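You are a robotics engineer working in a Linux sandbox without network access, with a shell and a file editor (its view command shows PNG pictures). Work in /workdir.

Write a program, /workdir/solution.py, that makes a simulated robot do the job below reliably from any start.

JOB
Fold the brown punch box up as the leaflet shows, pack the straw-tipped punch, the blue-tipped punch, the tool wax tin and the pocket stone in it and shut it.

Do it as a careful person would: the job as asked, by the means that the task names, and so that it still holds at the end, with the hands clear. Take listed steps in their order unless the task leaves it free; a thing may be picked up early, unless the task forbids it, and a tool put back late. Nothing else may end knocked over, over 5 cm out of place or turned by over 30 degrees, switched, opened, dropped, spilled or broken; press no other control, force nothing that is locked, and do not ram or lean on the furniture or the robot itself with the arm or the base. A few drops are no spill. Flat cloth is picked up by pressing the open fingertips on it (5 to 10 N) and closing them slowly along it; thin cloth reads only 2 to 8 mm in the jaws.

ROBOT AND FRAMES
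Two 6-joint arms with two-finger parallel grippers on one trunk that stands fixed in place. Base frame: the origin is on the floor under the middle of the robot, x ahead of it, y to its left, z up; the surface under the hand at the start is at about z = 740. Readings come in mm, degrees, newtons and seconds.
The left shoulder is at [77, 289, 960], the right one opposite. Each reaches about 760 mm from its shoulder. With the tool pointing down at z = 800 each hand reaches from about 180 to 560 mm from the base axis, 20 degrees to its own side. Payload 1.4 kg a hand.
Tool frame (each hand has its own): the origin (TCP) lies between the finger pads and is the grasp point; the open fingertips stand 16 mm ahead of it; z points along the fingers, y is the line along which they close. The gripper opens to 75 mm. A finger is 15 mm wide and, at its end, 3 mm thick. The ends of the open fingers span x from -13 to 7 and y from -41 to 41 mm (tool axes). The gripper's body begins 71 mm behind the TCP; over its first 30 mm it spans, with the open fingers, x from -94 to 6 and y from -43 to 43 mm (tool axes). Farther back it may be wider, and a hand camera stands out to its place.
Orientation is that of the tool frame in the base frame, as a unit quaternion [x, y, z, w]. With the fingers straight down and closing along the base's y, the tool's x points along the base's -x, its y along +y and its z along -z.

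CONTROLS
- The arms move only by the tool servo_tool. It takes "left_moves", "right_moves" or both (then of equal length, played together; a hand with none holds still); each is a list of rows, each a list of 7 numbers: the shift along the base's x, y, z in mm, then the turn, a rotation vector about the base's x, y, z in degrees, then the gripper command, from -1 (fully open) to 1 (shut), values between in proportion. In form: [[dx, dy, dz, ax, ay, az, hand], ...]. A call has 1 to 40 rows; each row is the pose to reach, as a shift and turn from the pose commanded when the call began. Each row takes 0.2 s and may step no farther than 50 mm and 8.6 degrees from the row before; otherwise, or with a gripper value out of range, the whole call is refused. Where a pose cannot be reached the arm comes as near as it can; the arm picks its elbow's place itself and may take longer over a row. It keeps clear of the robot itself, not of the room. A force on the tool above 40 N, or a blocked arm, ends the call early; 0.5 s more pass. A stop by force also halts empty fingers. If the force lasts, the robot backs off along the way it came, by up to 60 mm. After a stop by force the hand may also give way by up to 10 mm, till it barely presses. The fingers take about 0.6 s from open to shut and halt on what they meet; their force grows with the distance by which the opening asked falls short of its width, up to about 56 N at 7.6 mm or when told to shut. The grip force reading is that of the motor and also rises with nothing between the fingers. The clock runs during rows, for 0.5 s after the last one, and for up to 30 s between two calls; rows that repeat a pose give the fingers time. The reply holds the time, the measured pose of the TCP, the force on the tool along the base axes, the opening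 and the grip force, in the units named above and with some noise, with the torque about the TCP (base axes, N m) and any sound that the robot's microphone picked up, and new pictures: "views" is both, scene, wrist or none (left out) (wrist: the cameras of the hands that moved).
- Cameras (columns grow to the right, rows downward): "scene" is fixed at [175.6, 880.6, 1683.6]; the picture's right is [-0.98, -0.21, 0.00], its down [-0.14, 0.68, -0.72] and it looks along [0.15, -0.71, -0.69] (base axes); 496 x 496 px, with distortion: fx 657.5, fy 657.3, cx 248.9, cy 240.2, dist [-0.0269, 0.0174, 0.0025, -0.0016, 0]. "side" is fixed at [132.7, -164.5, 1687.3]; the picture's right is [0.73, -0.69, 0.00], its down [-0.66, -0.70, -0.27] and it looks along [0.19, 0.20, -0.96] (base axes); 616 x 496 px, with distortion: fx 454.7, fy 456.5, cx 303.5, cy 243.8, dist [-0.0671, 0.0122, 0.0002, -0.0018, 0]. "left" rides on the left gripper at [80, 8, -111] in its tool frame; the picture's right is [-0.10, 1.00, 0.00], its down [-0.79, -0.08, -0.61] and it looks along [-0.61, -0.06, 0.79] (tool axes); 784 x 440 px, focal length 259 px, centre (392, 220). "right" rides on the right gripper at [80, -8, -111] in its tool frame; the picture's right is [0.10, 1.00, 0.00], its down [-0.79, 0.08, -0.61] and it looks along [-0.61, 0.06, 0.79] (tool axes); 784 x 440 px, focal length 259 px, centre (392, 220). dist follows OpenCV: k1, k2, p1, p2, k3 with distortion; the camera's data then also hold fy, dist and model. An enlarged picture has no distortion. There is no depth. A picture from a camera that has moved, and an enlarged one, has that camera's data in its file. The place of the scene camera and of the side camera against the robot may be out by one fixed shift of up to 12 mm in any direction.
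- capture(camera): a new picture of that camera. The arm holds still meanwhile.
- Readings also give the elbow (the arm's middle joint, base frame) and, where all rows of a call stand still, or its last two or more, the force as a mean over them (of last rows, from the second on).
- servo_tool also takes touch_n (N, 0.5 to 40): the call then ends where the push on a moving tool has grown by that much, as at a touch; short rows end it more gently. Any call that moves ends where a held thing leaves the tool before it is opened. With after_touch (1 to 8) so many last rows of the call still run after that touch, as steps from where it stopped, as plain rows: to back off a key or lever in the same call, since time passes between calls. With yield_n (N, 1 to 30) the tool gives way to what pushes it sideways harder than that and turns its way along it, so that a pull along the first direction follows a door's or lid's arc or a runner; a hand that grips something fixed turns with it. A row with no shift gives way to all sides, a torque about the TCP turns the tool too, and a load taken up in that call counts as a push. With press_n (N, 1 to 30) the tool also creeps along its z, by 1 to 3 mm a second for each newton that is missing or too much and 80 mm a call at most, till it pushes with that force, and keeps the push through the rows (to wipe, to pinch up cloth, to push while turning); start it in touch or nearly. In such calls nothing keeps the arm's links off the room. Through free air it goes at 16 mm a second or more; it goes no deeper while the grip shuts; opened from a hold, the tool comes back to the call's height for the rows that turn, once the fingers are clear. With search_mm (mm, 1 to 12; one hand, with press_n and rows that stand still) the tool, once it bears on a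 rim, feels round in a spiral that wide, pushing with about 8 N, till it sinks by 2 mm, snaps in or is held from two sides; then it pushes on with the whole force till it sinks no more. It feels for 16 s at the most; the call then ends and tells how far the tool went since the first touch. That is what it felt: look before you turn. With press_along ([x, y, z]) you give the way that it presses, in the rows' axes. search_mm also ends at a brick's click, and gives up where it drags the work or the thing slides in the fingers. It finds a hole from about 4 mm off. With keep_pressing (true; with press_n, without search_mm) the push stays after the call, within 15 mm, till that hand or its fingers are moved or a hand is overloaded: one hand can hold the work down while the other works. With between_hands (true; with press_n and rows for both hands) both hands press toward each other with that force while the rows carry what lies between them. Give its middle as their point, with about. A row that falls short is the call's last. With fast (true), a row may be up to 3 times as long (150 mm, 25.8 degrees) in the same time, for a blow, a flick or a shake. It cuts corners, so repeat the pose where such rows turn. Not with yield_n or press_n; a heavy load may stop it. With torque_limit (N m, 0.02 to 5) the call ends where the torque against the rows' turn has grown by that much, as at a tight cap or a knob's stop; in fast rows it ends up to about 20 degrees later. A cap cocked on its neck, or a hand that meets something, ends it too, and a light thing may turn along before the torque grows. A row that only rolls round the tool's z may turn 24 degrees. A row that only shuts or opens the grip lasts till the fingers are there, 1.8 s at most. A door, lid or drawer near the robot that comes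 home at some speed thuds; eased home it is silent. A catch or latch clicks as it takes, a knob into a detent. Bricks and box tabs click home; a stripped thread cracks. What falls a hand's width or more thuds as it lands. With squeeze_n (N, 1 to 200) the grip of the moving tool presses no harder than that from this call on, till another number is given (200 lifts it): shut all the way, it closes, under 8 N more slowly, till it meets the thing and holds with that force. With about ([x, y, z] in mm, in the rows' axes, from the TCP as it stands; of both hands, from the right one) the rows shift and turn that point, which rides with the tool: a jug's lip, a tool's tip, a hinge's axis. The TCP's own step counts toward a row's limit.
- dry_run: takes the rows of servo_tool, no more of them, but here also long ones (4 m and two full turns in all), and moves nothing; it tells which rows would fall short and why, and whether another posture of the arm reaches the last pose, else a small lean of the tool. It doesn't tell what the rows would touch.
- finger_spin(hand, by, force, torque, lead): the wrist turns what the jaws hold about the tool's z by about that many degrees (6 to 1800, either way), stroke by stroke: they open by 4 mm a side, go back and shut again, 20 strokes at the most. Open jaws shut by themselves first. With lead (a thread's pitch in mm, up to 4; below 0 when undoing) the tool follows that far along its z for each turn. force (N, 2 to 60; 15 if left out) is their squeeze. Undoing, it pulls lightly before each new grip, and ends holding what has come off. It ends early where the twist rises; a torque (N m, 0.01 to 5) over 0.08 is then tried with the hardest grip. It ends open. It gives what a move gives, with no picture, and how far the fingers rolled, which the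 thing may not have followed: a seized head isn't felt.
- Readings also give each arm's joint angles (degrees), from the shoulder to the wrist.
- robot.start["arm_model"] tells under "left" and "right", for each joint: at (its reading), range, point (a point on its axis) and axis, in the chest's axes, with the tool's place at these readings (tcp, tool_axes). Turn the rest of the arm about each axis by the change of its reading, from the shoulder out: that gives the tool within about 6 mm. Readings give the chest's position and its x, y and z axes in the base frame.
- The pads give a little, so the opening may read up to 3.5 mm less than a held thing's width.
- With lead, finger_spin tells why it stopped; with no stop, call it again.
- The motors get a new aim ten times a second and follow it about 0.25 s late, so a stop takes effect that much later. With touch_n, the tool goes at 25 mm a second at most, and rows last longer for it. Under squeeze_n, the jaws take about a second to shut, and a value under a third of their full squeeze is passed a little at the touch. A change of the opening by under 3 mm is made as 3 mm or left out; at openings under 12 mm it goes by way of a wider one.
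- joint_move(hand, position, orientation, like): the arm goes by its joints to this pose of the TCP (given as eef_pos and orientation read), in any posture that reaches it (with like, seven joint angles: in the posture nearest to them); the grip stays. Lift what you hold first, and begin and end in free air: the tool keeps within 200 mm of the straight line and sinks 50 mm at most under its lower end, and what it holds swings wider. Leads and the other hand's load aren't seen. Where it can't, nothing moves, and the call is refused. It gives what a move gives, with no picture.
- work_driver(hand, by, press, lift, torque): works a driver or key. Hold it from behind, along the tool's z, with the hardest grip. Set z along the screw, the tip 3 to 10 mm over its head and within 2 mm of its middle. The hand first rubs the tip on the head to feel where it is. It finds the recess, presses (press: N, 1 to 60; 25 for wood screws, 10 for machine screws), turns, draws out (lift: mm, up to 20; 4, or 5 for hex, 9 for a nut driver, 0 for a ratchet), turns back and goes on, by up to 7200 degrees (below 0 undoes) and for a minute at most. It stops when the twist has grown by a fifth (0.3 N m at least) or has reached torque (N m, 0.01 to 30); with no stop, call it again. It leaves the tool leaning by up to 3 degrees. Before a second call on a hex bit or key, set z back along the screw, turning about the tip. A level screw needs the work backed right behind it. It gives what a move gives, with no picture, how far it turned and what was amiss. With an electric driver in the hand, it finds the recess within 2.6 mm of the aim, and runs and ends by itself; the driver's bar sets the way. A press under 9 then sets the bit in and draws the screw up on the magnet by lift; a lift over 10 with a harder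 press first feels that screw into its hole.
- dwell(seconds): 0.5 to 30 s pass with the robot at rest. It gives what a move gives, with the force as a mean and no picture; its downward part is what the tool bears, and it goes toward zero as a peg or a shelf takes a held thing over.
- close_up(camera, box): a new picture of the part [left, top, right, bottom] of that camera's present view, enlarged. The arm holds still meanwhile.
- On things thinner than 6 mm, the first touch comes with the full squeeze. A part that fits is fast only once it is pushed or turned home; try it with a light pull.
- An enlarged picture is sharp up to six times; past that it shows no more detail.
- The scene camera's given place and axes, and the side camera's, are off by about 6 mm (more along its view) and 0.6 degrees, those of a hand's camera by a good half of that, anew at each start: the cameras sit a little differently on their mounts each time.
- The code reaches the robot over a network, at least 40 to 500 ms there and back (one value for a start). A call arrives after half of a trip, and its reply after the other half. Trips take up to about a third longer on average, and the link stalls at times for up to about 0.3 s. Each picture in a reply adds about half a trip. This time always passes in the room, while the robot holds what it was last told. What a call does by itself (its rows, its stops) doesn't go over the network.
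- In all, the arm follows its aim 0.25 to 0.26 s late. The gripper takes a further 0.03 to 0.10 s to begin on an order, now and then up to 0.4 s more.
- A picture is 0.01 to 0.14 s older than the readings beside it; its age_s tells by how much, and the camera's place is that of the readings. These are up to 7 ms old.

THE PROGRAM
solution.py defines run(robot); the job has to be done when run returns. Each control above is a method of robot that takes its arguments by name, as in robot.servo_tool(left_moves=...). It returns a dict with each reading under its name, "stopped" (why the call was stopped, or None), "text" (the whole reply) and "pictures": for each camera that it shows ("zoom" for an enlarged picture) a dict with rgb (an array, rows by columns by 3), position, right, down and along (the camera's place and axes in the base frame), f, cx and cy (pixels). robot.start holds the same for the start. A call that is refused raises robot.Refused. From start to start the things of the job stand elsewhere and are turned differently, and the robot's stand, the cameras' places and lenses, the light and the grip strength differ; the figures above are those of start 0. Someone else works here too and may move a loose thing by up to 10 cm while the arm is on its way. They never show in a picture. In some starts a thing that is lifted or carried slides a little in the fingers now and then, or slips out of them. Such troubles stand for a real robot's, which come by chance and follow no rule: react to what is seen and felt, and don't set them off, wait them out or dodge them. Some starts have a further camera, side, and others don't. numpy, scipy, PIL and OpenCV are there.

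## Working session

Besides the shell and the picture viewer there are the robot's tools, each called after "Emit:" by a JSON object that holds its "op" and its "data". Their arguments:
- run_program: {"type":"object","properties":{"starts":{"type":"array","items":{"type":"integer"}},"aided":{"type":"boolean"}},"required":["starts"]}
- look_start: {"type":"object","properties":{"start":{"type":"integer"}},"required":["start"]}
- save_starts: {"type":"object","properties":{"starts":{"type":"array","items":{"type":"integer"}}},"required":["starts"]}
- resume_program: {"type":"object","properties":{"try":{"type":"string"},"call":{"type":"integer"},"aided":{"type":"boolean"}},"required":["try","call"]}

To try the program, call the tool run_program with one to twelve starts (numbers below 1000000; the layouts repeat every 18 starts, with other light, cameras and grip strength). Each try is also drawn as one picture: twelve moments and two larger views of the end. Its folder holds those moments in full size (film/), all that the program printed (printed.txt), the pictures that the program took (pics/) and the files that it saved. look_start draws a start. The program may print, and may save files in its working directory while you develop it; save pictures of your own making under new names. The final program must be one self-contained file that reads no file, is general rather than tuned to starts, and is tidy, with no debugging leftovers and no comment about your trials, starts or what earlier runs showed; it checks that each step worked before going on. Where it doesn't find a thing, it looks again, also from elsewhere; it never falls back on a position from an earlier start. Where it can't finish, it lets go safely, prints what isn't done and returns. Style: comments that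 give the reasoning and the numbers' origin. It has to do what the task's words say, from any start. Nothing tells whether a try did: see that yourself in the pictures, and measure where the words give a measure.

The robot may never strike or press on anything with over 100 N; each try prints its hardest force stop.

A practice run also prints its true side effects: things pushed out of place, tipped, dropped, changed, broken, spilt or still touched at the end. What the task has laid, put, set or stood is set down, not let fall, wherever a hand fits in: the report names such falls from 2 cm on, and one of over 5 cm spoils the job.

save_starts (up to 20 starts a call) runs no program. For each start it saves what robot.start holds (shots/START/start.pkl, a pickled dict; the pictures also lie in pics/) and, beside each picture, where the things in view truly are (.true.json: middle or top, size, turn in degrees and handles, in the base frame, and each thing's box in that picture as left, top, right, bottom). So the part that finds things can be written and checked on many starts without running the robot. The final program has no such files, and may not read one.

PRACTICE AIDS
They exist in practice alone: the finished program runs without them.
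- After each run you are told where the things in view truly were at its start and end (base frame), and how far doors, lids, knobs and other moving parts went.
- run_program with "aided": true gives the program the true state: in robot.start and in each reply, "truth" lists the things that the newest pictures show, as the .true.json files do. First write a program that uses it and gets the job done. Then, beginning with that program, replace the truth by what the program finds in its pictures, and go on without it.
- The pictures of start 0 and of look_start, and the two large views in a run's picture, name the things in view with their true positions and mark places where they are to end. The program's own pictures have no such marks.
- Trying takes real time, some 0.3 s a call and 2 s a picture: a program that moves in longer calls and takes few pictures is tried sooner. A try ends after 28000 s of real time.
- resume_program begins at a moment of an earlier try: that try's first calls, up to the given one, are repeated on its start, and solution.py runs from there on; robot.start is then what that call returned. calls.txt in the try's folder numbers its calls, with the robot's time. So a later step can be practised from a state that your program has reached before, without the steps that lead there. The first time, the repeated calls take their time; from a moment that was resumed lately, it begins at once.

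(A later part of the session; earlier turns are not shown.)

```bash
cd /workdir && cat src/i_fold.py && tail -22 src/e_cal.py
```

```text
from h_carry import *
# ----------------------------------------------------------------------------------------------
# Folding. A crease is elastic for 15 degrees, and past that keeps about 0.6 of its bend, so a
# panel that is to stand square by itself is bent to about 160 degrees.
# ----------------------------------------------------------------------------------------------
class Folder(Carrier):
    def hold_front(self):
        self.pinch("right", lambda: self.box.spot(-60.6, 0, 20), attitude(self.box.yaw - 90), 34)

    def hold_side(self):
        axes = attitude(self.box.yaw, 90 - self.angle("right side"), self.box.crease("right side")[1])
        self.pinch("right", lambda: self.box.point("right side", 0, -100), axes, squeeze=25)

    def move_box(self, place):
        """Slides the box to a place, by whatever it offers to hold at this stage."""
        def shift(attempt):
            if self.angle("right side") < 20:
                return self.drag()
            self.stand_by("left")
            if self.locked:
                self.hold_front()
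            else:
                self.hold_side()
            stops = [stop for stop in TRAY_ROUTE if self.box.yaw + 10 < stop[2] < place[2] - 10 and not self.locked]
            self.slide("right", *stops, place)
            self.let_go("right")

        # A half raised side offers no hold, so that side is finished where the box lies.
        if not 20 <= self.angle("right side") < 70:
            self.persist("moving the box", shift, lambda: self.is_at(place), tries=10)

    def pry(self, hand, name):
        """A flat panel leaves no gap for a finger. One fingertip pushes 12 N against its cut edge
        and lifts it by friction past the elastic range, which leaves it some 6 mm off the table."""
        arm, holder, length, push, lift = self.arms[hand], self.arms[OTHER[hand]], 44.5, 12, 5.5
        crease, out = self.box.crease(name)
        self.over(hand, at_height(crease + out * (length + 12), 30), facing(out))
        self.glance(hand)
        crease, hold = at_height(self.box.crease(name)[0], 0), holder.aim.force
        self.rig.move({hand: [Aim(crease + out * (length + 10) + UP), Aim(crease + out * (length + 10), force=-2 * UP),
                              Aim(crease + out * (length + 3)), Aim(force=-2 * UP - push * out)],
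                       holder.hand: [Aim(), Aim(), Aim(), Aim(force=hold + 0.6 * push * out)]}, pace=8)
        start = arm.tip

        def aim(angle, force):
            return Aim(crease + 3 * out + length * arc(out, angle), force=force * arc(out, angle + 90) - push * arc(out, angle))

        self.expect(name, 9, 0, 30)
        self.rig.go(hand, aim(0, 0), aim(4, 0.5 * lift), aim(10, 0.9 * lift), pace=2)
        last = None
        for _ in range(14):
            reach, height = length - (start - arm.tip) @ out, arm.tip[2] - start[2] - 1
            angle = heading((reach, height))
            if angle > 26 or np.hypot(reach, height) < length - 15:
                break
            # The lift is trimmed so that the edge rises 3 degrees a step.
            lift += 0 if last is None else np.clip(0.22 * (3 - angle + last), -0.5, 0.6)
            last = angle
            self.rig.go(hand, aim(angle + 4, lift), pace=1.5)
        self.rig.call("dwell", seconds=2)
        self.rig.move({hand: [Aim(at_height(crease + out * (length + 20), arm.tip[2] + 3), force=ZERO)],
                       holder.hand: [Aim(force=hold)]}, pace=12)

    def scoop(self, hand, name, radius, lift):
        """With the fingertip under a panel's edge, raises the panel to 38 degrees."""
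        crease, out = self.box.crease(name)
        self.rig.go(hand, *[Aim(at_height(crease, 0) + radius * arc(out, angle),
                                force=share * lift * arc(out, angle + 90) - inward * arc(out, angle))
                            for angle, inward, share in ((12, 2.5, 0.7), (25, 2, 1), (38, 1, 1))], pace=max(4, radius / 10))

    def raise_side(self, side, attempt):
        """The box's left side is on the robot's left here, so the hand of that name works it."""
        name, hand, holder = side + " side", side, OTHER[side]
        arm, radius, top = self.arms[hand], 35, 159 + 3 * attempt
        self.move_box(FOR_SIDES)
        self.pin(holder, 0, -12 * OWN_SIDE[side][1], 35, 18)
        if self.angle(name) < 5:
            self.pry(hand, name)
        crease, out = self.box.crease(name)

        def aim(angle, gap, force):
            lean = np.interp(angle, [40, 90, 150], [52, 35, 15])
            return Aim(crease + radius * arc(out, angle) + gap * arc(out, angle - 90), facing(out, lean),
                       force=force * arc(out, angle + 90))

        foot, first = at_height(crease, 2.5), max(55, self.angle(name))
        self.rig.travel({hand: Aim(foot + 66 * out + 22 * UP, facing(out, 52), 0)}, 30 if self.unsure else self.clearance)
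        if self.angle(name) < 35:
            # A fingertip that catches only the very edge would slip off later, but it widens the gap.
            for _ in range(2):
                self.rig.go(hand, Aim(foot + 56 * out, force=ZERO), Aim(foot + 36.5 * out, force=-1.5 * out), pace=6)
                well_under = (arm.tip - foot) @ out < 40.5
                self.scoop(hand, name, 36.5, 5)
                if well_under:
                    break
            self.expect(name, 42, 0, 60)
            self.glance(hand)
            if self.angle(name) < 20:
                raise Trouble("the finger did not get under the side")
        self.expect(name, 94, 10, 115)
        # Past the upright the ears catch on the flat walls and are bent backward.
        for end in ("front", "back"):
            self.expect(f"{side} {end} ear", -39, -65, 5)
        force = 4.5
        for angle in [*np.arange(first, top, 15), *[top] * 6]:
            gap = np.interp(angle, [100, 150], [4, 1.5])
            self.rig.go(hand, aim(angle, gap, force), pace=6)
            reached = wrap(heading(((arm.tip - crease) @ out, (arm.tip - crease)[2])) - 90) + 90 + np.degrees(gap / radius)
            if reached > top - 1.5:
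                break
            force = np.clip(force + 0.3 * radius * np.radians(angle - reached), 2.7, 16)
        self.rig.call("dwell", seconds=3)
        self.rig.go(hand, *[aim(angle, 4, 0) for angle in np.arange(top - 5, 55, -12)], pace=10)
        self.rig.go(hand, Aim(at_height(crease + 50 * out, 90)))
        self.unpin(holder)

    def push_ear(self, hand, name, top, force):
        """A fingertip on the ear's outside leads it round the corner."""
        out = self.box.crease(PANELS[name][0])[1]
        along = self.box.rear * PANELS[name][2][0]
        sense = np.sign(np.cross(along, -out)[2])
        # The hand starts leaning off the box; on the far side less outward, to stay within reach.
        toward = unit(along + out * (0.62 if out[0] > 0 else 1))

        def aim(angle, gap, push=0, up=0):
            corner = self.box.spot(PANELS[name][1][0], np.sign(PANELS[name][1][1]) * 76.5)
            yaw, azimuth = self.along_panel(hand, corner, heading(along), sense * 90)
            normal = arc(along, angle + 90, -out)
            tip = corner + 37 * arc(along, angle, -out) - gap * normal + (np.interp(angle, [30, 70], [14, 27]) + up) * UP
            yaw = np.clip(yaw + sense * angle, azimuth - 98, azimuth + 98)
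            return Aim(tip, attitude(yaw, np.interp(angle, [60, 110], [22, 3]), toward), 0, push * normal)

        first = self.angle(name) - 10
        self.rig.travel({hand: aim(first, 16, up=50)}, self.clearance)
        self.glance(hand)
        self.rig.go(hand, aim(first, 16), pace=15)
        self.expect(PANELS[name][0], 88, 70, 100)
        self.expect(name, 0.58 * top, 0, 115)
        self.rig.go(hand, *[aim(angle, 4, force) for angle in np.linspace(first, top, 16)], pace=8)
        self.rig.call("dwell", seconds=2)
        self.rig.go(hand, *[aim(angle, 8) for angle in np.linspace(top, 70, 6)], aim(70, 8, up=60), pace=10)

    def fold_ears(self, end, attempt):
        """One hand folds the two ears of an end while the other holds the far end down."""
        hand, u, top, force = ("left", -80, 160, 2.0) if end == "back" else ("right", 80, 145, 1.6)
        self.move_box(FOR_FRONT)
        self.pin(OTHER[hand], u, 0, 25, 14)
        for name in self.open_ears(end):
            self.push_ear(hand, name, top + 5 * attempt, force + 0.4 * attempt)
        self.unpin(OTHER[hand])

    def open_ears(self, end):
        """The front wall pushes its ears home as it rises; the back ones must leave room for the wings."""
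        return [name for name in (f"right {end} ear", f"left {end} ear") if self.angle(name) < (83 if end == "back" else 70)]

    def sides_square(self):
        return self.squared and min(self.angle("left side"), self.angle("right side")) > 84

    def square_sides(self, attempt):
        """Folding the ears eases the sides outward, which lifts the ears into the wall top's way."""
        self.move_box(FOR_FRONT)
        self.pin("left", 8, 0, 28, 16, 14)
        for name in ("left side", "right side"):
            crease, out = self.box.crease(name)
            place = crease - 20 * self.box.rear
            # The finger's straight edge or its flat meets the card; the camera keeps off the left wrist.
            axes = attitude(0 if out[0] > 0 else -53, 15, unit(0.7 * out - self.box.rear))
            outside = place + (24 + WALL * max(0, np.cos(np.radians(self.angle(name))))) * out
            self.over("right", at_height(outside, 70), axes)
            self.expect(name, 90, 30, 105)
            self.rig.go("right", Aim(at_height(outside, 30)), pace=12)
            self.rig.go("right", Aim(at_height(place + 6 * out, 30)), Aim(force=-(3.3 + attempt) * out), pace=6, hold=3)
            self.rig.go("right", Aim(at_height(place + 25 * out, 30), force=ZERO), Aim(at_height(place + 25 * out, 80)), pace=15)
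        self.squared = True
        self.unpin("left")

    def get_under_front(self):
        """The left hand tips the box up by its near side, so the right finger can slip under."""
        rear, lean = self.box.rear, 52
        self.over("right", self.box.spot(-185, 0, 25), facing(-rear, lean))
        out = self.box.crease("left side")[1]
        axes = attitude(wrap(self.box.yaw, 360) - 180, 90 - self.angle("left side"), out)
        self.pinch("left", lambda: self.box.point("left side", -10, 100), axes, squeeze=40)
        grip, pivot, tilt = self.arms["left"].aim, self.box.spot(264, 0), turn(np.cross(UP, rear) * 4)
        self.rig.go("left", Aim(pivot + tilt @ (grip.tip - pivot), tilt @ grip.axes), pace=8, hold=2)
        self.rig.go("right", Aim(self.box.spot(-172, 0, 5)), Aim(self.box.spot(-146, 0, 5)), pace=8)
        self.rig.go("left", Aim(grip.tip + 3 * UP, grip.axes), pace=8)
        self.let_go("left")

    @property
    def curl(self):
        """The two creases of the wall top lie too close together to be told apart in a picture."""
        return self.angle("wall top") + self.angle("inner wall")

    def roll_front(self):
        """One finger raises the front wall by the inner wall's outside and leads that over the top,
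        while the other finger comes down behind."""
        out, wall, curl = -self.box.rear, self.angle("front wall"), self.curl

        def lead(wall, top, inner, lean, opening, force, gap=3, inward=0):
            # A curl left by an earlier attempt shortens the lever.
            box = self.box.bent({"front wall": wall, "wall top": max(top, curl + 5), "inner wall": inner})
            tip = box.point("inner wall", -145, 0, -gap) + arc(out, -lean) * (opening / 2 + 1.5 * (opening > 0))
            force = force and max(force, 2.4 + curl / 35)
            return Aim(tip, facing(out, lean), opening, force * box.inward("inner wall") - inward * out)

        if wall < 20 and curl < 20:
            self.get_under_front()
            self.expect("front wall", 5, 0, 30)
            self.pin("left", 12, 0, 32, 16, 14)
            self.scoop("right", "front wall", 82, 2.6)
        else:
            self.pin("left", 12, 0, 32, 16, 14)
            start = lead(wall, 0, 0, 48, 0, 0, gap=22)
            self.over("right", start.tip, start.axes)
            self.rig.go("right", *[lead(angle, 6, 6, 48, 0, 2.6) for angle in np.linspace(wall, 45, 3)], pace=6)
        self.expect_sprung_front()
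        self.rig.go("right", lead(45, 6, 6, 48, 0, 2.6), lead(55, 6, 6, 42, 21, 2.6), lead(65, 6, 6, 38, 42, 2.6),
                    lead(90, 6, 6, 35, 42, 3), pace=6)
        self.rig.go("right", lead(90, 25, 12, 32, 42, 4), lead(90, 50, 12, 28, 42, 4, inward=1),
                    lead(90, 78, 12, 22, 42, 4, gap=2, inward=2), pace=6, hold=3)

    def expect_sprung_front(self):
        """Where the front's creases spring back to if the tabs have not taken."""
        for name, angle in (("front wall", 52), ("wall top", 56), ("inner wall", 57)):
            self.expect(name, angle, 0, angle + 10)

    def lock_front(self, attempt):
        """Leaflet steps 4 and 5. With a finger on each side of the rolled wall, the jaws close it."""
        self.move_box(FOR_FRONT)
        rig, out = self.rig, -self.box.rear

        def astride(u, height, lean, opening, down, inward):
            tip = self.box.spot(u, 0, height) - arc(out, -lean) * opening / 2
            return Aim(tip, facing(out, lean), opening, -down * UP - inward * out)

        if self.curl < 75:
            self.roll_front()
        else:
            # An earlier attempt has sprung half open again; the outer finger pushes it upright.
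            self.pin("left", 12, 0, 32, 16, 14)
            self.expect_sprung_front()
            start = astride(-105, 30, 35, 42, 0, 0)
            self.over("right", start.tip + 20 * UP, start.axes, 42)
            rig.go("right", start, astride(-87, 30, 35, 42, 0, 1), astride(-76, 34, 28, 42, 1, 4),
                   astride(-65.5, 36, 20, 42, 3, 5), pace=5)
        for height, lean, opening, down in ((32, 12, 39, 7), (28, 4, 36, 9), (24, 0, 36, 9)):
            rig.go("right", astride(-65.5, height, lean, opening, down, 3), pace=4, hold=3)
        rig.jaws("right", 36)
        self.held.add("right")
        rig.go("right", Aim(self.box.spot(-53.5, 0, 18), opening=24, force=-2 * UP - 2 * out),
               Aim(self.box.spot(-60.6, 0, 18), opening=0, force=-2 * UP), pace=3, hold=5)
        if not 5 < self.arms["right"].opening < 18:
            raise Trouble("the jaws did not close the doubled wall")
        self.click_tabs()
        self.unpin("left")

    def click_tabs(self):
        """The full squeeze has brought the tabs over their slots. The jaws now ease off and stroke
        down the doubled wall: the table bears the outer wall, so friction drags the inner one home."""
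        rig, arm = self.rig, self.arms["right"]
        for squeeze in (12, 8, 16, 11):
            rig.jaws("right", 0, squeeze, rows=8)
            rig.go("right", Aim(force=-14 * UP), Aim(self.box.spot(-60.6, 0, 12), force=-(squeeze + 10) * UP), pace=1, hold=5)
            rig.go("right", Aim(arm.tip, force=ZERO), hold=2)
            if self.locked:
                break
            rig.jaws("right", 22)
            rig.go("right", Aim(self.box.spot(-60.6, 0, 18)), pace=5, hold=2)
            rig.jaws("right", 0, rows=6)
        self.let_go("right")

    def raise_back(self, attempt):
        """The right hand tips the box so that the left finger can slip under the lid. The finger
        then walks in toward the back wall as both rise."""
        rig = self.rig
        self.hold_front()
        self.slide("right", FOR_BACK)
        rig.go("right", Aim(force=-12 * UP))
        rear, grip = self.box.rear, self.arms["right"].aim
        self.over("left", self.box.spot(290, 0, 35), facing(rear, 55))
        self.glance("left")

        def aim(wall, lid, u, force, gap=3.5, lean=55):
            box, name = self.box.bent({"back wall": wall, "lid": lid}), "lid" if u > 109 else "back wall"
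            return Aim(box.point(name, u, 0, -gap), facing(rear, lean), 0, force * box.inward(name))

        self.expect("back wall", 42, 0, 70)
        self.expect("lid", 7, 0, 30)
        pivot, tilt = self.box.spot(-65, 0), turn(np.cross(rear, UP) * 11)
        rig.go("right", Aim(force=ZERO), Aim(pivot + tilt @ (grip.tip - pivot) + 12 * UP, tilt @ grip.axes), pace=10, hold=3)
        rig.go("left", Aim(self.box.spot(279, 0, 8)), Aim(self.box.spot(242, 0, 8)), aim(10, 2, 243, 0), pace=10)
        rig.go("right", Aim(grip.tip, grip.axes), Aim(force=-12 * UP), pace=10)
        rig.go("left", aim(25, 6, 240, 0.8), aim(40, 12, 235, 1), aim(55, 22, 220, 1.3), aim(70, 22, 180, 2),
               aim(80, 20, 140, 3), aim(88, 16, 112, 5), aim(90, 16, 100, 7.5), pace=11, hold=4)
        rig.go("left", aim(90, 16, 100, 0, 20, 60), aim(90, 0, 105, 0, 130, 62), pace=12)
        rig.go("left", Aim(self.arms["left"].aim.tip + 30 * rear + 150 * UP, facing(rear, 30)))
        self.let_go("right")

    def fold_wing(self, side, attempt):
        """The left hand takes the wing from the lid's end and rolls it over its crease."""
        name, sign, top = side + " wing", OWN_SIDE[side][1], 168 + 3 * attempt
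        self.hold_front()
        self.slide("right", FOR_WING[side])
        self.rig.go("right", Aim(force=-12 * UP))

        def aim(angle, back=0):
            # The fingers slant 18 degrees off the crease, which keeps the gripper clear of the lid.
            box = self.box.bent({name: angle})
            R = box.frame(name)[0]
            along, outward = R[:, 0], R[:, 1] * sign
            x, z = arc(-outward, 18, along), -arc(along, 18, outward)
            return Aim(box.point(name, 192, sign * 99) - back * z, np.c_[x, np.cross(z, x), z])

        first = self.angle(name)
        self.pinch("left", lambda: aim(first).tip, aim(first).axes, 40, 200)
        self.expect(name, 86, 0, 110)
        self.rig.go("left", *map(aim, np.linspace(first, top, 19)), pace=8, hold=4)
        self.rig.go("left", *map(aim, np.linspace(top, 92, 7)), pace=8, hold=2)
        self.let_go("left", 22)
        self.let_go("right")

    def fold_flap(self, attempt):
        """The right hand takes the flap from above and turns it over toward the box."""
        self.move_box(FOR_FLAP)
        self.stand_by("left", 180)
        rear, slope = self.box.rear, self.angle("back wall") + self.angle("lid")

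        def aim(angle):
            return Aim(self.box.crease("flap")[0] + 13 * arc(rear, angle), facing(rear, 90 - angle))

        self.pinch("right", lambda: self.box.point("flap", 241, 0) + 6 * rear, facing(rear, -3), 50, 30)
        self.expect("back wall", 35, 20, 60)
        self.expect("flap", 56, 0, 90)
        top = slope + 108 + 8 * attempt
        self.rig.go("right", *map(aim, np.linspace(93, top, 9)), pace=8, hold=4)
        self.rig.go("right", *map(aim, np.linspace(top, slope + 60, 5)), pace=8)
        self.let_go("right", 30)

    def fold(self):
        for side in ("right", "left"):
            self.persist(f"raising the {side} side", partial(self.raise_side, side), lambda: self.angle(side + " side") > 85, 6)
        for end in ("back", "front"):
            self.persist(f"folding the {end} ears", partial(self.fold_ears, end), lambda: not self.open_ears(end))
        self.persist("squaring the sides", self.square_sides, self.sides_square)
        self.persist("locking the front wall", self.lock_front, lambda: self.locked)
        self.persist("raising the back wall", self.raise_back, lambda: self.angle("back wall") > 30)
        for side in HANDS:
            self.persist(f"folding the {side} wing", partial(self.fold_wing, side), lambda: self.angle(side + " wing") > 78)
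        self.persist("folding the flap", self.fold_flap, lambda: self.angle("flap") > 45)


    """Fits both arms' errors and the blank's place to the sightings. Returns the blank and the
    sightings that agree with the fit."""
    usual, sightings = np.tile(USUAL_ERRORS, 2), [s for s in sightings if s.good]
    prior = np.r_[np.tile(ERROR_SPREAD, 2) ** -2, 1e-6, 1e-6, 1e-6]
    for tolerance in (1e4, 300, 50, 15, 15):
        normal, agreeing = np.diag(prior), []
        gradient = prior * np.r_[usual - np.concatenate([arms[hand].errors for hand in HANDS]), ZERO]
        for sighting in sightings:
            miss, covariance, arm_slopes, blank_slopes = sighting.mismatch(blank)
            J = np.hstack([arm_slopes * (sighting.arm.hand == hand) for hand in HANDS] + [blank_slopes])
            weight = np.linalg.inv(covariance)
            surprise = miss @ weight @ miss
            normal += J.T @ weight @ J / (1 + surprise / tolerance)
            gradient += J.T @ weight @ miss / (1 + surprise / tolerance)
            agreeing += [sighting] * int(surprise < 25)
        step = np.linalg.solve(normal, gradient)
        for hand, change in zip(HANDS, step[:-3].reshape(2, -1)):
            arms[hand].correct(arms[hand].errors + change)
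        blank = Box(blank.centre + vec(*step[-3:-1]), blank.yaw + step[-1])
    return blank, agreeing
```

Emit:
{"op": "run_program", "data": {"starts": [78,79,80,81,82,83,120007,340009,560018,780020,900009,990017]}}

```text
start 78: the program ran to its end; ended at 1138 s after 585 calls; force stops 0; side effects: none; picture: runs/109_start78/film.png
truly, at the start (base frame, mm): brown punch box middle [346.0, 38.0, 741.0], turned -110.0 degrees; straw-tipped punch middle [456.0, 266.0, 749.0], turned -3.0 degrees; brown punch box inside top [348.0, 37.0, 743.0], turned -110.0 degrees; blue-tipped punch middle [220.0, 195.0, 748.0], turned 55.0 degrees; tool wax tin middle [482.0, -200.0, 749.0], turned -138.0 degrees; pocket stone middle [383.0, -141.0, 748.0], turned 155.0 degrees; brown punch box left front ear middle [296.0, 161.0, 741.0], turned to -0.0 degrees (shut 90.0, open 0.0); brown punch box left side middle [380.0, 131.0, 741.0], turned to -0.0 degrees (shut 90.0, open 0.0); brown punch box left back ear middle [461.0, 102.0, 741.0], turned to 0.0 degrees (shut 90.0, open 0.0); brown punch box front wall middle [265.0, 67.0, 741.0], turned to -0.0 degrees (shut 90.0, open 0.0); brown punch box wall top middle [240.0, 76.0, 741.0], turned to -0.0 degrees (shut 90.0, open 0.0); brown punch box inner wall middle [216.0, 84.0, 741.0], turned to 0.0 degrees (shut 90.0, open 0.0); brown punch box back wall middle [428.0, 9.0, 741.0], turned to -0.0 degrees (shut 90.0, open 0.0); brown punch box left lid wing middle [537.0, 64.0, 741.0], turned to 0.0 degrees (shut 90.0, open 0.0); brown punch box right front ear middle [229.0, -25.0, 741.0], turned to -0.0 degrees (shut 90.0, open 0.0); brown punch box right side middle [313.0, -56.0, 741.0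], turned to -0.0 degrees (shut 90.0, open 0.0)
truly, at the end (base frame, mm): brown punch box middle [379.0, -51.0, 741.0], turned -1.0 degrees; straw-tipped punch middle [385.0, -4.0, 752.0], turned -1.0 degrees; brown punch box inside top [379.0, -49.0, 743.0], turned -1.0 degrees; blue-tipped punch middle [381.0, -28.0, 751.0], turned 170.0 degrees; tool wax tin middle [339.0, -68.0, 752.0], turned -79.0 degrees; pocket stone middle [403.0, -81.0, 751.0], turned 180.0 degrees; brown punch box wall top middle [378.0, -112.0, 787.0], turned to 82.4 degrees (shut 90.0, open 0.0); brown punch box front wall middle [378.0, -115.0, 764.0], turned to 89.4 degrees (shut 90.0, open 0.0); brown punch box inner wall middle [378.0, -108.0, 765.0], turned to 96.7 degrees (shut 90.0, open 0.0); brown punch box lid flap middle [378.0, -103.0, 762.0], turned to 83.7 degrees (shut 90.0, open 0.0); brown punch box right front ear middle [426.0, -113.0, 764.0], turned to 89.6 degrees (shut 90.0, open 0.0); brown punch box left front ear middle [330.0, -110.0, 764.0], turned to 89.6 degrees (shut 90.0, open 0.0); brown punch box back wall middle [381.0, 15.0, 764.0], turned to 87.4 degrees (shut 90.0, open 0.0); brown punch box lid middle [379.0, -43.0, 783.0], turned to 95.8 degrees (shut 90.0, open 0.0); brown punch box left back ear middle [330.0, 12.0, 764.0], turned to 89.4 degrees (shut 90.0, open 0.0); brown punch box right back ear middle [432.0, 9.0, 764.0], turned to 89.4 degrees (shut 90.0, open 0.0)
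truly, parts that move: brown punch box left front ear turns from 90 (shut) to 0 (open) degrees: -0 at the start, -76.5 to 149 on the way, 89.6 at the end; brown punch box left side turns from 90 (shut) to 0 (open) degrees: -0 at the start, -0 to 160.1 on the way, 90 at the end; brown punch box left back ear turns from 90 (shut) to 0 (open) degrees: 0 at the start, -76.5 to 170.6 on the way, 89.4 at the end; brown punch box front wall turns from 90 (shut) to 0 (open) degrees: -0 at the start, -0 to 90.6 on the way, 89.4 at the end; brown punch box wall top turns from 90 (shut) to 0 (open) degrees: -0 at the start, -0 to 98.2 on the way, 82.4 at the end; brown punch box inner wall turns from 90 (shut) to 0 (open) degrees: 0 at the start, 0 to 111.6 on the way, 96.7 at the end; brown punch box back wall turns from 90 (shut) to 0 (open) degrees: -0 at the start, -0.4 to 91.1 on the way, 87.4 at the end; brown punch box left lid wing turns from 90 (shut) to 0 (open) degrees: 0 at the start, -0.3 to 156.8 on the way, 87.7 at the end
The box is folded, packed and shut.

start 79: the program ran to its end; ended at 1080 s after 558 calls; force stops 0; side effects: none; picture: runs/109_start79/film.png
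truly, at the start (base frame, mm): brown punch box middle [479.0, 54.0, 741.0], turned -52.0 degrees; straw-tipped punch middle [531.0, 363.0, 749.0], turned -4.0 degrees; brown punch box inside top [480.0, 55.0, 743.0], turned -52.0 degrees; blue-tipped punch middle [424.0, 263.0, 748.0], turned 74.0 degrees; tool wax tin middle [476.0, -187.0, 749.0], turned 72.0 degrees; pocket stone middle [674.0, -196.0, 748.0], turned -16.0 degrees; brown punch box left side middle [418.0, 132.0, 741.0], turned to -0.0 degrees (shut 90.0, open 0.0); brown punch box left front ear middle [348.0, 76.0, 741.0], turned to -0.0 degrees (shut 90.0, open 0.0); brown punch box left back ear middle [486.0, 185.0, 741.0], turned to 0.0 degrees (shut 90.0, open 0.0); brown punch box front wall middle [411.0, 0.0, 741.0], turned to -0.0 degrees (shut 90.0, open 0.0); brown punch box left lid wing middle [559.0, 229.0, 741.0], turned to 0.0 degrees (shut 90.0, open 0.0); brown punch box wall top middle [390.0, -16.0, 741.0], turned to -0.0 degrees (shut 90.0, open 0.0); brown punch box back wall middle [547.0, 107.0, 741.0], turned to -0.0 degrees (shut 90.0, open 0.0); brown punch box inner wall middle [370.0, -32.0, 741.0], turned to 0.0 degrees (shut 90.0, open 0.0); brown punch box lid middle [612.0, 157.0, 741.0], turned to -0.0 degrees (shut 90.0, open 0.0); brown punch box right side middle [540.0, -25.0, 741.0], turned to -0.0 degrees (shut 90.0, open 0.0)
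truly, at the end (base frame, mm): brown punch box middle [392.0, -49.0, 741.0], turned -1.0 degrees; brown punch box inside top [392.0, -47.0, 743.0], turned -1.0 degrees; blue-tipped punch middle [395.0, -25.0, 751.0], turned -11.0 degrees; tool wax tin middle [353.0, -65.0, 752.0], turned 131.0 degrees; pocket stone middle [414.0, -75.0, 751.0], turned -1.0 degrees; brown punch box wall top middle [391.0, -110.0, 787.0], turned to 83.1 degrees (shut 90.0, open 0.0); brown punch box front wall middle [391.0, -113.0, 764.0], turned to 89.4 degrees (shut 90.0, open 0.0); brown punch box inner wall middle [391.0, -106.0, 765.0], turned to 96.0 degrees (shut 90.0, open 0.0); brown punch box lid flap middle [391.0, -101.0, 763.0], turned to 84.3 degrees (shut 90.0, open 0.0); brown punch box right front ear middle [439.0, -111.0, 764.0], turned to 89.6 degrees (shut 90.0, open 0.0); brown punch box left front ear middle [343.0, -109.0, 764.0], turned to 89.6 degrees (shut 90.0, open 0.0); brown punch box back wall middle [393.0, 16.0, 764.0], turned to 87.4 degrees (shut 90.0, open 0.0); brown punch box lid middle [392.0, -42.0, 784.0], turned to 95.3 degrees (shut 90.0, open 0.0); brown punch box left back ear middle [342.0, 13.0, 764.0], turned to 89.4 degrees (shut 90.0, open 0.0); brown punch box right back ear middle [444.0, 11.0, 764.0], turned to 89.4 degrees (shut 90.0, open 0.0); brown punch box right side middle [468.0, -50.0, 764.0], turned to 89.8 degrees (shut 90.0, open 0.0)
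truly, parts that move: brown punch box left side turns from 90 (shut) to 0 (open) degrees: -0 at the start, -0 to 159.4 on the way, 89.9 at the end; brown punch box left front ear turns from 90 (shut) to 0 (open) degrees: -0 at the start, -73.9 to 148.6 on the way, 89.6 at the end; brown punch box left back ear turns from 90 (shut) to 0 (open) degrees: 0 at the start, -73.9 to 169.3 on the way, 89.4 at the end; brown punch box front wall turns from 90 (shut) to 0 (open) degrees: -0 at the start, -0 to 90.6 on the way, 89.4 at the end; brown punch box left lid wing turns from 90 (shut) to 0 (open) degrees: 0 at the start, -0.1 to 157.7 on the way, 87.7 at the end; brown punch box wall top turns from 90 (shut) to 0 (open) degrees: -0 at the start, -0 to 98.3 on the way, 83.1 at the end; brown punch box back wall turns from 90 (shut) to 0 (open) degrees: -0 at the start, -1.3 to 90.9 on the way, 87.4 at the end; brown punch box inner wall turns from 90 (shut) to 0 (open) degrees: 0 at the start, 0 to 110.8 on the way, 96 at the end
The box is folded, packed and shut.

start 80: the program ran to its end; ended at 1270 s after 648 calls; force stops 0; side effects: none; picture: runs/109_start80/film.png
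truly, at the start (base frame, mm): brown punch box middle [432.0, 108.0, 741.0], turned 109.0 degrees; straw-tipped punch middle [285.0, 329.0, 749.0], turned 34.0 degrees; brown punch box inside top [430.0, 108.0, 743.0], turned 109.0 degrees; blue-tipped punch middle [279.0, 236.0, 748.0], turned -18.0 degrees; tool wax tin middle [378.0, -185.0, 749.0], turned -155.0 degrees; pocket stone middle [458.0, -149.0, 748.0], turned -146.0 degrees; brown punch box left lid wing middle [300.0, -32.0, 741.0], turned to 0.0 degrees (shut 90.0, open 0.0); brown punch box left back ear middle [384.0, -14.0, 741.0], turned to 0.0 degrees (shut 90.0, open 0.0); brown punch box lid middle [273.0, 52.0, 741.0], turned to -0.0 degrees (shut 90.0, open 0.0); brown punch box back wall middle [350.0, 80.0, 741.0], turned to -0.0 degrees (shut 90.0, open 0.0); brown punch box lid flap middle [201.0, 27.0, 741.0], turned to 0.0 degrees (shut 90.0, open 0.0); brown punch box left side middle [465.0, 15.0, 741.0], turned to -0.0 degrees (shut 90.0, open 0.0); brown punch box right back ear middle [318.0, 173.0, 741.0], turned to 0.0 degrees (shut 90.0, open 0.0); brown punch box right side middle [399.0, 202.0, 741.0], turned to -0.0 degrees (shut 90.0, open 0.0); brown punch box right lid wing middle [241.0, 135.0, 741.0], turned to 0.0 degrees (shut 90.0, open 0.0); brown punch box right front ear middle [483.0, 231.0, 741.0], turned to -0.0 degrees (shut 90.0, open 0.0)
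truly, at the end (base frame, mm): brown punch box middle [389.0, -49.0, 741.0], turned -1.0 degrees; straw-tipped punch middle [389.0, -1.0, 752.0], turned 1.0 degrees; brown punch box inside top [389.0, -47.0, 743.0], turned -1.0 degrees; blue-tipped punch middle [392.0, -29.0, 751.0], turned -9.0 degrees; tool wax tin middle [353.0, -74.0, 752.0], turned -96.0 degrees; brown punch box wall top middle [387.0, -110.0, 787.0], turned to 82.7 degrees (shut 90.0, open 0.0); brown punch box front wall middle [387.0, -113.0, 764.0], turned to 89.4 degrees (shut 90.0, open 0.0); brown punch box inner wall middle [387.0, -106.0, 765.0], turned to 96.3 degrees (shut 90.0, open 0.0); brown punch box right front ear middle [435.0, -111.0, 764.0], turned to 89.6 degrees (shut 90.0, open 0.0); brown punch box lid flap middle [387.0, -102.0, 762.0], turned to 83.7 degrees (shut 90.0, open 0.0); brown punch box left front ear middle [339.0, -109.0, 764.0], turned to 89.6 degrees (shut 90.0, open 0.0); brown punch box back wall middle [391.0, 16.0, 764.0], turned to 87.4 degrees (shut 90.0, open 0.0); brown punch box lid middle [389.0, -42.0, 783.0], turned to 95.8 degrees (shut 90.0, open 0.0); brown punch box left back ear middle [339.0, 13.0, 764.0], turned to 89.4 degrees (shut 90.0, open 0.0); brown punch box right back ear middle [442.0, 10.0, 764.0], turned to 89.4 degrees (shut 90.0, open 0.0); brown punch box right side middle [465.0, -51.0, 764.0], turned to 89.9 degrees (shut 90.0, open 0.0)
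truly, parts that move: brown punch box left lid wing turns from 90 (shut) to 0 (open) degrees: 0 at the start, -0.1 to 156.3 on the way, 87.7 at the end; brown punch box left back ear turns from 90 (shut) to 0 (open) degrees: 0 at the start, -75.8 to 168.4 on the way, 89.4 at the end; brown punch box lid turns from 90 (shut) to 0 (open) degrees: -0 at the start, -0 to 95.8 on the way, 95.8 at the end; brown punch box back wall turns from 90 (shut) to 0 (open) degrees: -0 at the start, -2.1 to 91 on the way, 87.4 at the end; brown punch box lid flap turns from 90 (shut) to 0 (open) degrees: 0 at the start, -15.1 to 119.4 on the way, 83.7 at the end; brown punch box left side turns from 90 (shut) to 0 (open) degrees: -0 at the start, -0.1 to 159.9 on the way, 89.8 at the end; brown punch box right back ear turns from 90 (shut) to 0 (open) degrees: 0 at the start, -71.6 to 156 on the way, 89.4 at the end; brown punch box right side turns from 90 (shut) to 0 (open) degrees: -0 at the start, -0.1 to 158.7 on the way, 89.9 at the end
packing the tool wax tin: the tool wax tin is not where it was; trying again
The box is folded, packed and shut.

start 81: the program ran to its end; ended at 1283 s after 649 calls; force stops 0; side effects: none; picture: runs/109_start81/film.png
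truly, at the start (base frame, mm): brown punch box middle [453.0, 1.0, 741.0], turned 81.0 degrees; straw-tipped punch middle [500.0, 252.0, 749.0], turned -103.0 degrees; brown punch box inside top [451.0, 1.0, 743.0], turned 81.0 degrees; blue-tipped punch middle [297.0, 197.0, 748.0], turned 41.0 degrees; tool wax tin middle [269.0, -198.0, 749.0], turned 26.0 degrees; pocket stone middle [450.0, -193.0, 748.0], turned 141.0 degrees; brown punch box right back ear middle [383.0, 112.0, 741.0], turned to 0.0 degrees (shut 90.0, open 0.0); brown punch box right lid wing middle [297.0, 114.0, 741.0], turned to 0.0 degrees (shut 90.0, open 0.0); brown punch box right side middle [468.0, 99.0, 741.0], turned to -0.0 degrees (shut 90.0, open 0.0); brown punch box lid middle [287.0, 26.0, 741.0], turned to -0.0 degrees (shut 90.0, open 0.0); brown punch box back wall middle [367.0, 14.0, 741.0], turned to -0.0 degrees (shut 90.0, open 0.0); brown punch box left back ear middle [353.0, -84.0, 741.0], turned to 0.0 degrees (shut 90.0, open 0.0); brown punch box left lid wing middle [271.0, -61.0, 741.0], turned to 0.0 degrees (shut 90.0, open 0.0); brown punch box lid flap middle [211.0, 38.0, 741.0], turned to -0.0 degrees (shut 90.0, open 0.0); brown punch box left side middle [438.0, -97.0, 741.0], turned to -0.0 degrees (shut 90.0, open 0.0); brown punch box right front ear middle [556.0, 85.0, 741.0], turned to -0.0 degrees (shut 90.0, open 0.0)
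truly, at the end (base frame, mm): brown punch box middle [381.0, -49.0, 741.0], turned -1.0 degrees; straw-tipped punch middle [382.0, 0.0, 752.0], turned 2.0 degrees; brown punch box inside top [381.0, -47.0, 743.0], turned -1.0 degrees; blue-tipped punch middle [385.0, -27.0, 751.0], turned -10.0 degrees; tool wax tin middle [342.0, -73.0, 752.0], turned 86.0 degrees; pocket stone middle [404.0, -79.0, 751.0], turned 179.0 degrees; brown punch box wall top middle [380.0, -110.0, 787.0], turned to 83.6 degrees (shut 90.0, open 0.0); brown punch box front wall middle [380.0, -113.0, 764.0], turned to 89.4 degrees (shut 90.0, open 0.0); brown punch box inner wall middle [381.0, -106.0, 765.0], turned to 95.5 degrees (shut 90.0, open 0.0); brown punch box lid flap middle [381.0, -101.0, 762.0], turned to 83.7 degrees (shut 90.0, open 0.0); brown punch box left front ear middle [333.0, -109.0, 764.0], turned to 89.6 degrees (shut 90.0, open 0.0); brown punch box back wall middle [382.0, 16.0, 764.0], turned to 87.4 degrees (shut 90.0, open 0.0); brown punch box lid middle [381.0, -42.0, 783.0], turned to 95.8 degrees (shut 90.0, open 0.0); brown punch box left back ear middle [331.0, 13.0, 764.0], turned to 89.4 degrees (shut 90.0, open 0.0); brown punch box right side middle [458.0, -50.0, 764.0], turned to 89.9 degrees (shut 90.0, open 0.0); brown punch box right lid wing middle [454.0, -44.0, 766.0], turned to 88.6 degrees (shut 90.0, open 0.0)
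truly, parts that move: brown punch box right back ear turns from 90 (shut) to 0 (open) degrees: 0 at the start, -71.6 to 156.2 on the way, 89.4 at the end; brown punch box right lid wing turns from 90 (shut) to 0 (open) degrees: 0 at the start, -0.4 to 160.1 on the way, 88.6 at the end; brown punch box right side turns from 90 (shut) to 0 (open) degrees: -0 at the start, -0 to 158.6 on the way, 89.9 at the end; brown punch box lid turns from 90 (shut) to 0 (open) degrees: -0 at the start, -0.1 to 95.8 on the way, 95.8 at the end; brown punch box back wall turns from 90 (shut) to 0 (open) degrees: -0 at the start, -1.7 to 90.9 on the way, 87.4 at the end; brown punch box left back ear turns from 90 (shut) to 0 (open) degrees: 0 at the start, -75 to 166.9 on the way, 89.4 at the end; brown punch box left lid wing turns from 90 (shut) to 0 (open) degrees: 0 at the start, -0.2 to 157.9 on the way, 87.7 at the end; brown punch box lid flap turns from 90 (shut) to 0 (open) degrees: -0 at the start, -16.7 to 122.3 on the way, 83.7 at the end
The box is folded, packed and shut.

start 82: the program ran to its end; ended at 1083 s after 588 calls; force stops 0; side effects: none; picture: runs/109_start82/film.png
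truly, at the start (base frame, mm): brown punch box middle [365.0, -116.0, 741.0], turned -96.0 degrees; straw-tipped punch middle [334.0, 124.0, 749.0], turned -100.0 degrees; brown punch box inside top [367.0, -116.0, 743.0], turned -96.0 degrees; blue-tipped punch middle [551.0, 86.0, 748.0], turned 95.0 degrees; tool wax tin middle [321.0, -326.0, 749.0], turned 160.0 degrees; pocket stone middle [468.0, -298.0, 748.0], turned 130.0 degrees; brown punch box left front ear middle [287.0, -8.0, 741.0], turned to -0.0 degrees (shut 90.0, open 0.0); brown punch box left side middle [376.0, -17.0, 741.0], turned to -0.0 degrees (shut 90.0, open 0.0); brown punch box wall top middle [253.0, -104.0, 741.0], turned to -0.0 degrees (shut 90.0, open 0.0); brown punch box front wall middle [279.0, -106.0, 741.0], turned to -0.0 degrees (shut 90.0, open 0.0); brown punch box inner wall middle [228.0, -101.0, 741.0], turned to 0.0 degrees (shut 90.0, open 0.0); brown punch box right side middle [355.0, -214.0, 741.0], turned to -0.0 degrees (shut 90.0, open 0.0); brown punch box right front ear middle [266.0, -204.0, 741.0], turned to -0.0 degrees (shut 90.0, open 0.0); brown punch box right back ear middle [440.0, -223.0, 741.0], turned to 0.0 degrees (shut 90.0, open 0.0); brown punch box left back ear middle [462.0, -27.0, 741.0], turned to 0.0 degrees (shut 90.0, open 0.0); brown punch box back wall middle [452.0, -125.0, 741.0], turned to -0.0 degrees (shut 90.0, open 0.0)
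truly, at the end (base frame, mm): brown punch box middle [389.0, -51.0, 741.0], turned -1.0 degrees; straw-tipped punch middle [393.0, -5.0, 752.0], turned -1.0 degrees; brown punch box inside top [390.0, -49.0, 743.0], turned -1.0 degrees; blue-tipped punch middle [389.0, -28.0, 751.0], turned 168.0 degrees; tool wax tin middle [350.0, -70.0, 752.0], turned -140.0 degrees; pocket stone middle [414.0, -83.0, 751.0], turned 179.0 degrees; brown punch box wall top middle [388.0, -112.0, 787.0], turned to 84.1 degrees (shut 90.0, open 0.0); brown punch box front wall middle [388.0, -115.0, 764.0], turned to 89.4 degrees (shut 90.0, open 0.0); brown punch box inner wall middle [388.0, -108.0, 765.0], turned to 94.9 degrees (shut 90.0, open 0.0); brown punch box lid flap middle [388.0, -103.0, 763.0], turned to 84.3 degrees (shut 90.0, open 0.0); brown punch box right front ear middle [436.0, -113.0, 764.0], turned to 89.6 degrees (shut 90.0, open 0.0); brown punch box left front ear middle [340.0, -111.0, 764.0], turned to 89.6 degrees (shut 90.0, open 0.0); brown punch box back wall middle [391.0, 14.0, 764.0], turned to 87.3 degrees (shut 90.0, open 0.0); brown punch box lid middle [390.0, -44.0, 784.0], turned to 95.3 degrees (shut 90.0, open 0.0); brown punch box left back ear middle [340.0, 11.0, 764.0], turned to 89.4 degrees (shut 90.0, open 0.0); brown punch box right side middle [466.0, -52.0, 764.0], turned to 90.4 degrees (shut 90.0, open 0.0)
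truly, parts that move: brown punch box left front ear turns from 90 (shut) to 0 (open) degrees: -0 at the start, -72.5 to 144.8 on the way, 89.6 at the end; brown punch box left side turns from 90 (shut) to 0 (open) degrees: -0 at the start, -0 to 158.9 on the way, 90.4 at the end; brown punch box wall top turns from 90 (shut) to 0 (open) degrees: -0 at the start, -0 to 98.4 on the way, 84.1 at the end; brown punch box front wall turns from 90 (shut) to 0 (open) degrees: -0 at the start, -0 to 90.7 on the way, 89.4 at the end; brown punch box inner wall turns from 90 (shut) to 0 (open) degrees: 0 at the start, 0 to 110.6 on the way, 94.9 at the end; brown punch box right side turns from 90 (shut) to 0 (open) degrees: -0 at the start, -0 to 158.4 on the way, 90.4 at the end; brown punch box right front ear turns from 90 (shut) to 0 (open) degrees: -0 at the start, -70.7 to 145.9 on the way, 89.6 at the end; brown punch box right back ear turns from 90 (shut) to 0 (open) degrees: 0 at the start, -70.7 to 159.3 on the way, 89.4 at the end
The box is folded, packed and shut.

start 83: the program ran to its end; ended at 1314 s after 652 calls; force stops 0; side effects: none; picture: runs/109_start83/film.png
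truly, at the start (base frame, mm): brown punch box middle [456.0, -25.0, 741.0], turned -90.0 degrees; straw-tipped punch middle [485.0, 240.0, 749.0], turned -76.0 degrees; brown punch box inside top [458.0, -25.0, 743.0], turned -90.0 degrees; blue-tipped punch middle [365.0, 311.0, 748.0], turned 20.0 degrees; tool wax tin middle [508.0, -299.0, 749.0], turned -25.0 degrees; pocket stone middle [603.0, -172.0, 748.0], turned 55.0 degrees; brown punch box right front ear middle [366.0, -123.0, 741.0], turned to -0.0 degrees (shut 90.0, open 0.0); brown punch box inner wall middle [318.0, -24.0, 741.0], turned to 0.0 degrees (shut 90.0, open 0.0); brown punch box wall top middle [343.0, -24.0, 741.0], turned to -0.0 degrees (shut 90.0, open 0.0); brown punch box front wall middle [369.0, -24.0, 741.0], turned to -0.0 degrees (shut 90.0, open 0.0); brown punch box left front ear middle [367.0, 75.0, 741.0], turned to -0.0 degrees (shut 90.0, open 0.0); brown punch box left side middle [457.0, 75.0, 741.0], turned to -0.0 degrees (shut 90.0, open 0.0); brown punch box right side middle [455.0, -124.0, 741.0], turned to -0.0 degrees (shut 90.0, open 0.0); brown punch box left back ear middle [543.0, 74.0, 741.0], turned to 0.0 degrees (shut 90.0, open 0.0); brown punch box right back ear middle [542.0, -124.0, 741.0], turned to 0.0 degrees (shut 90.0, open 0.0); brown punch box back wall middle [543.0, -25.0, 741.0], turned to -0.0 degrees (shut 90.0, open 0.0)
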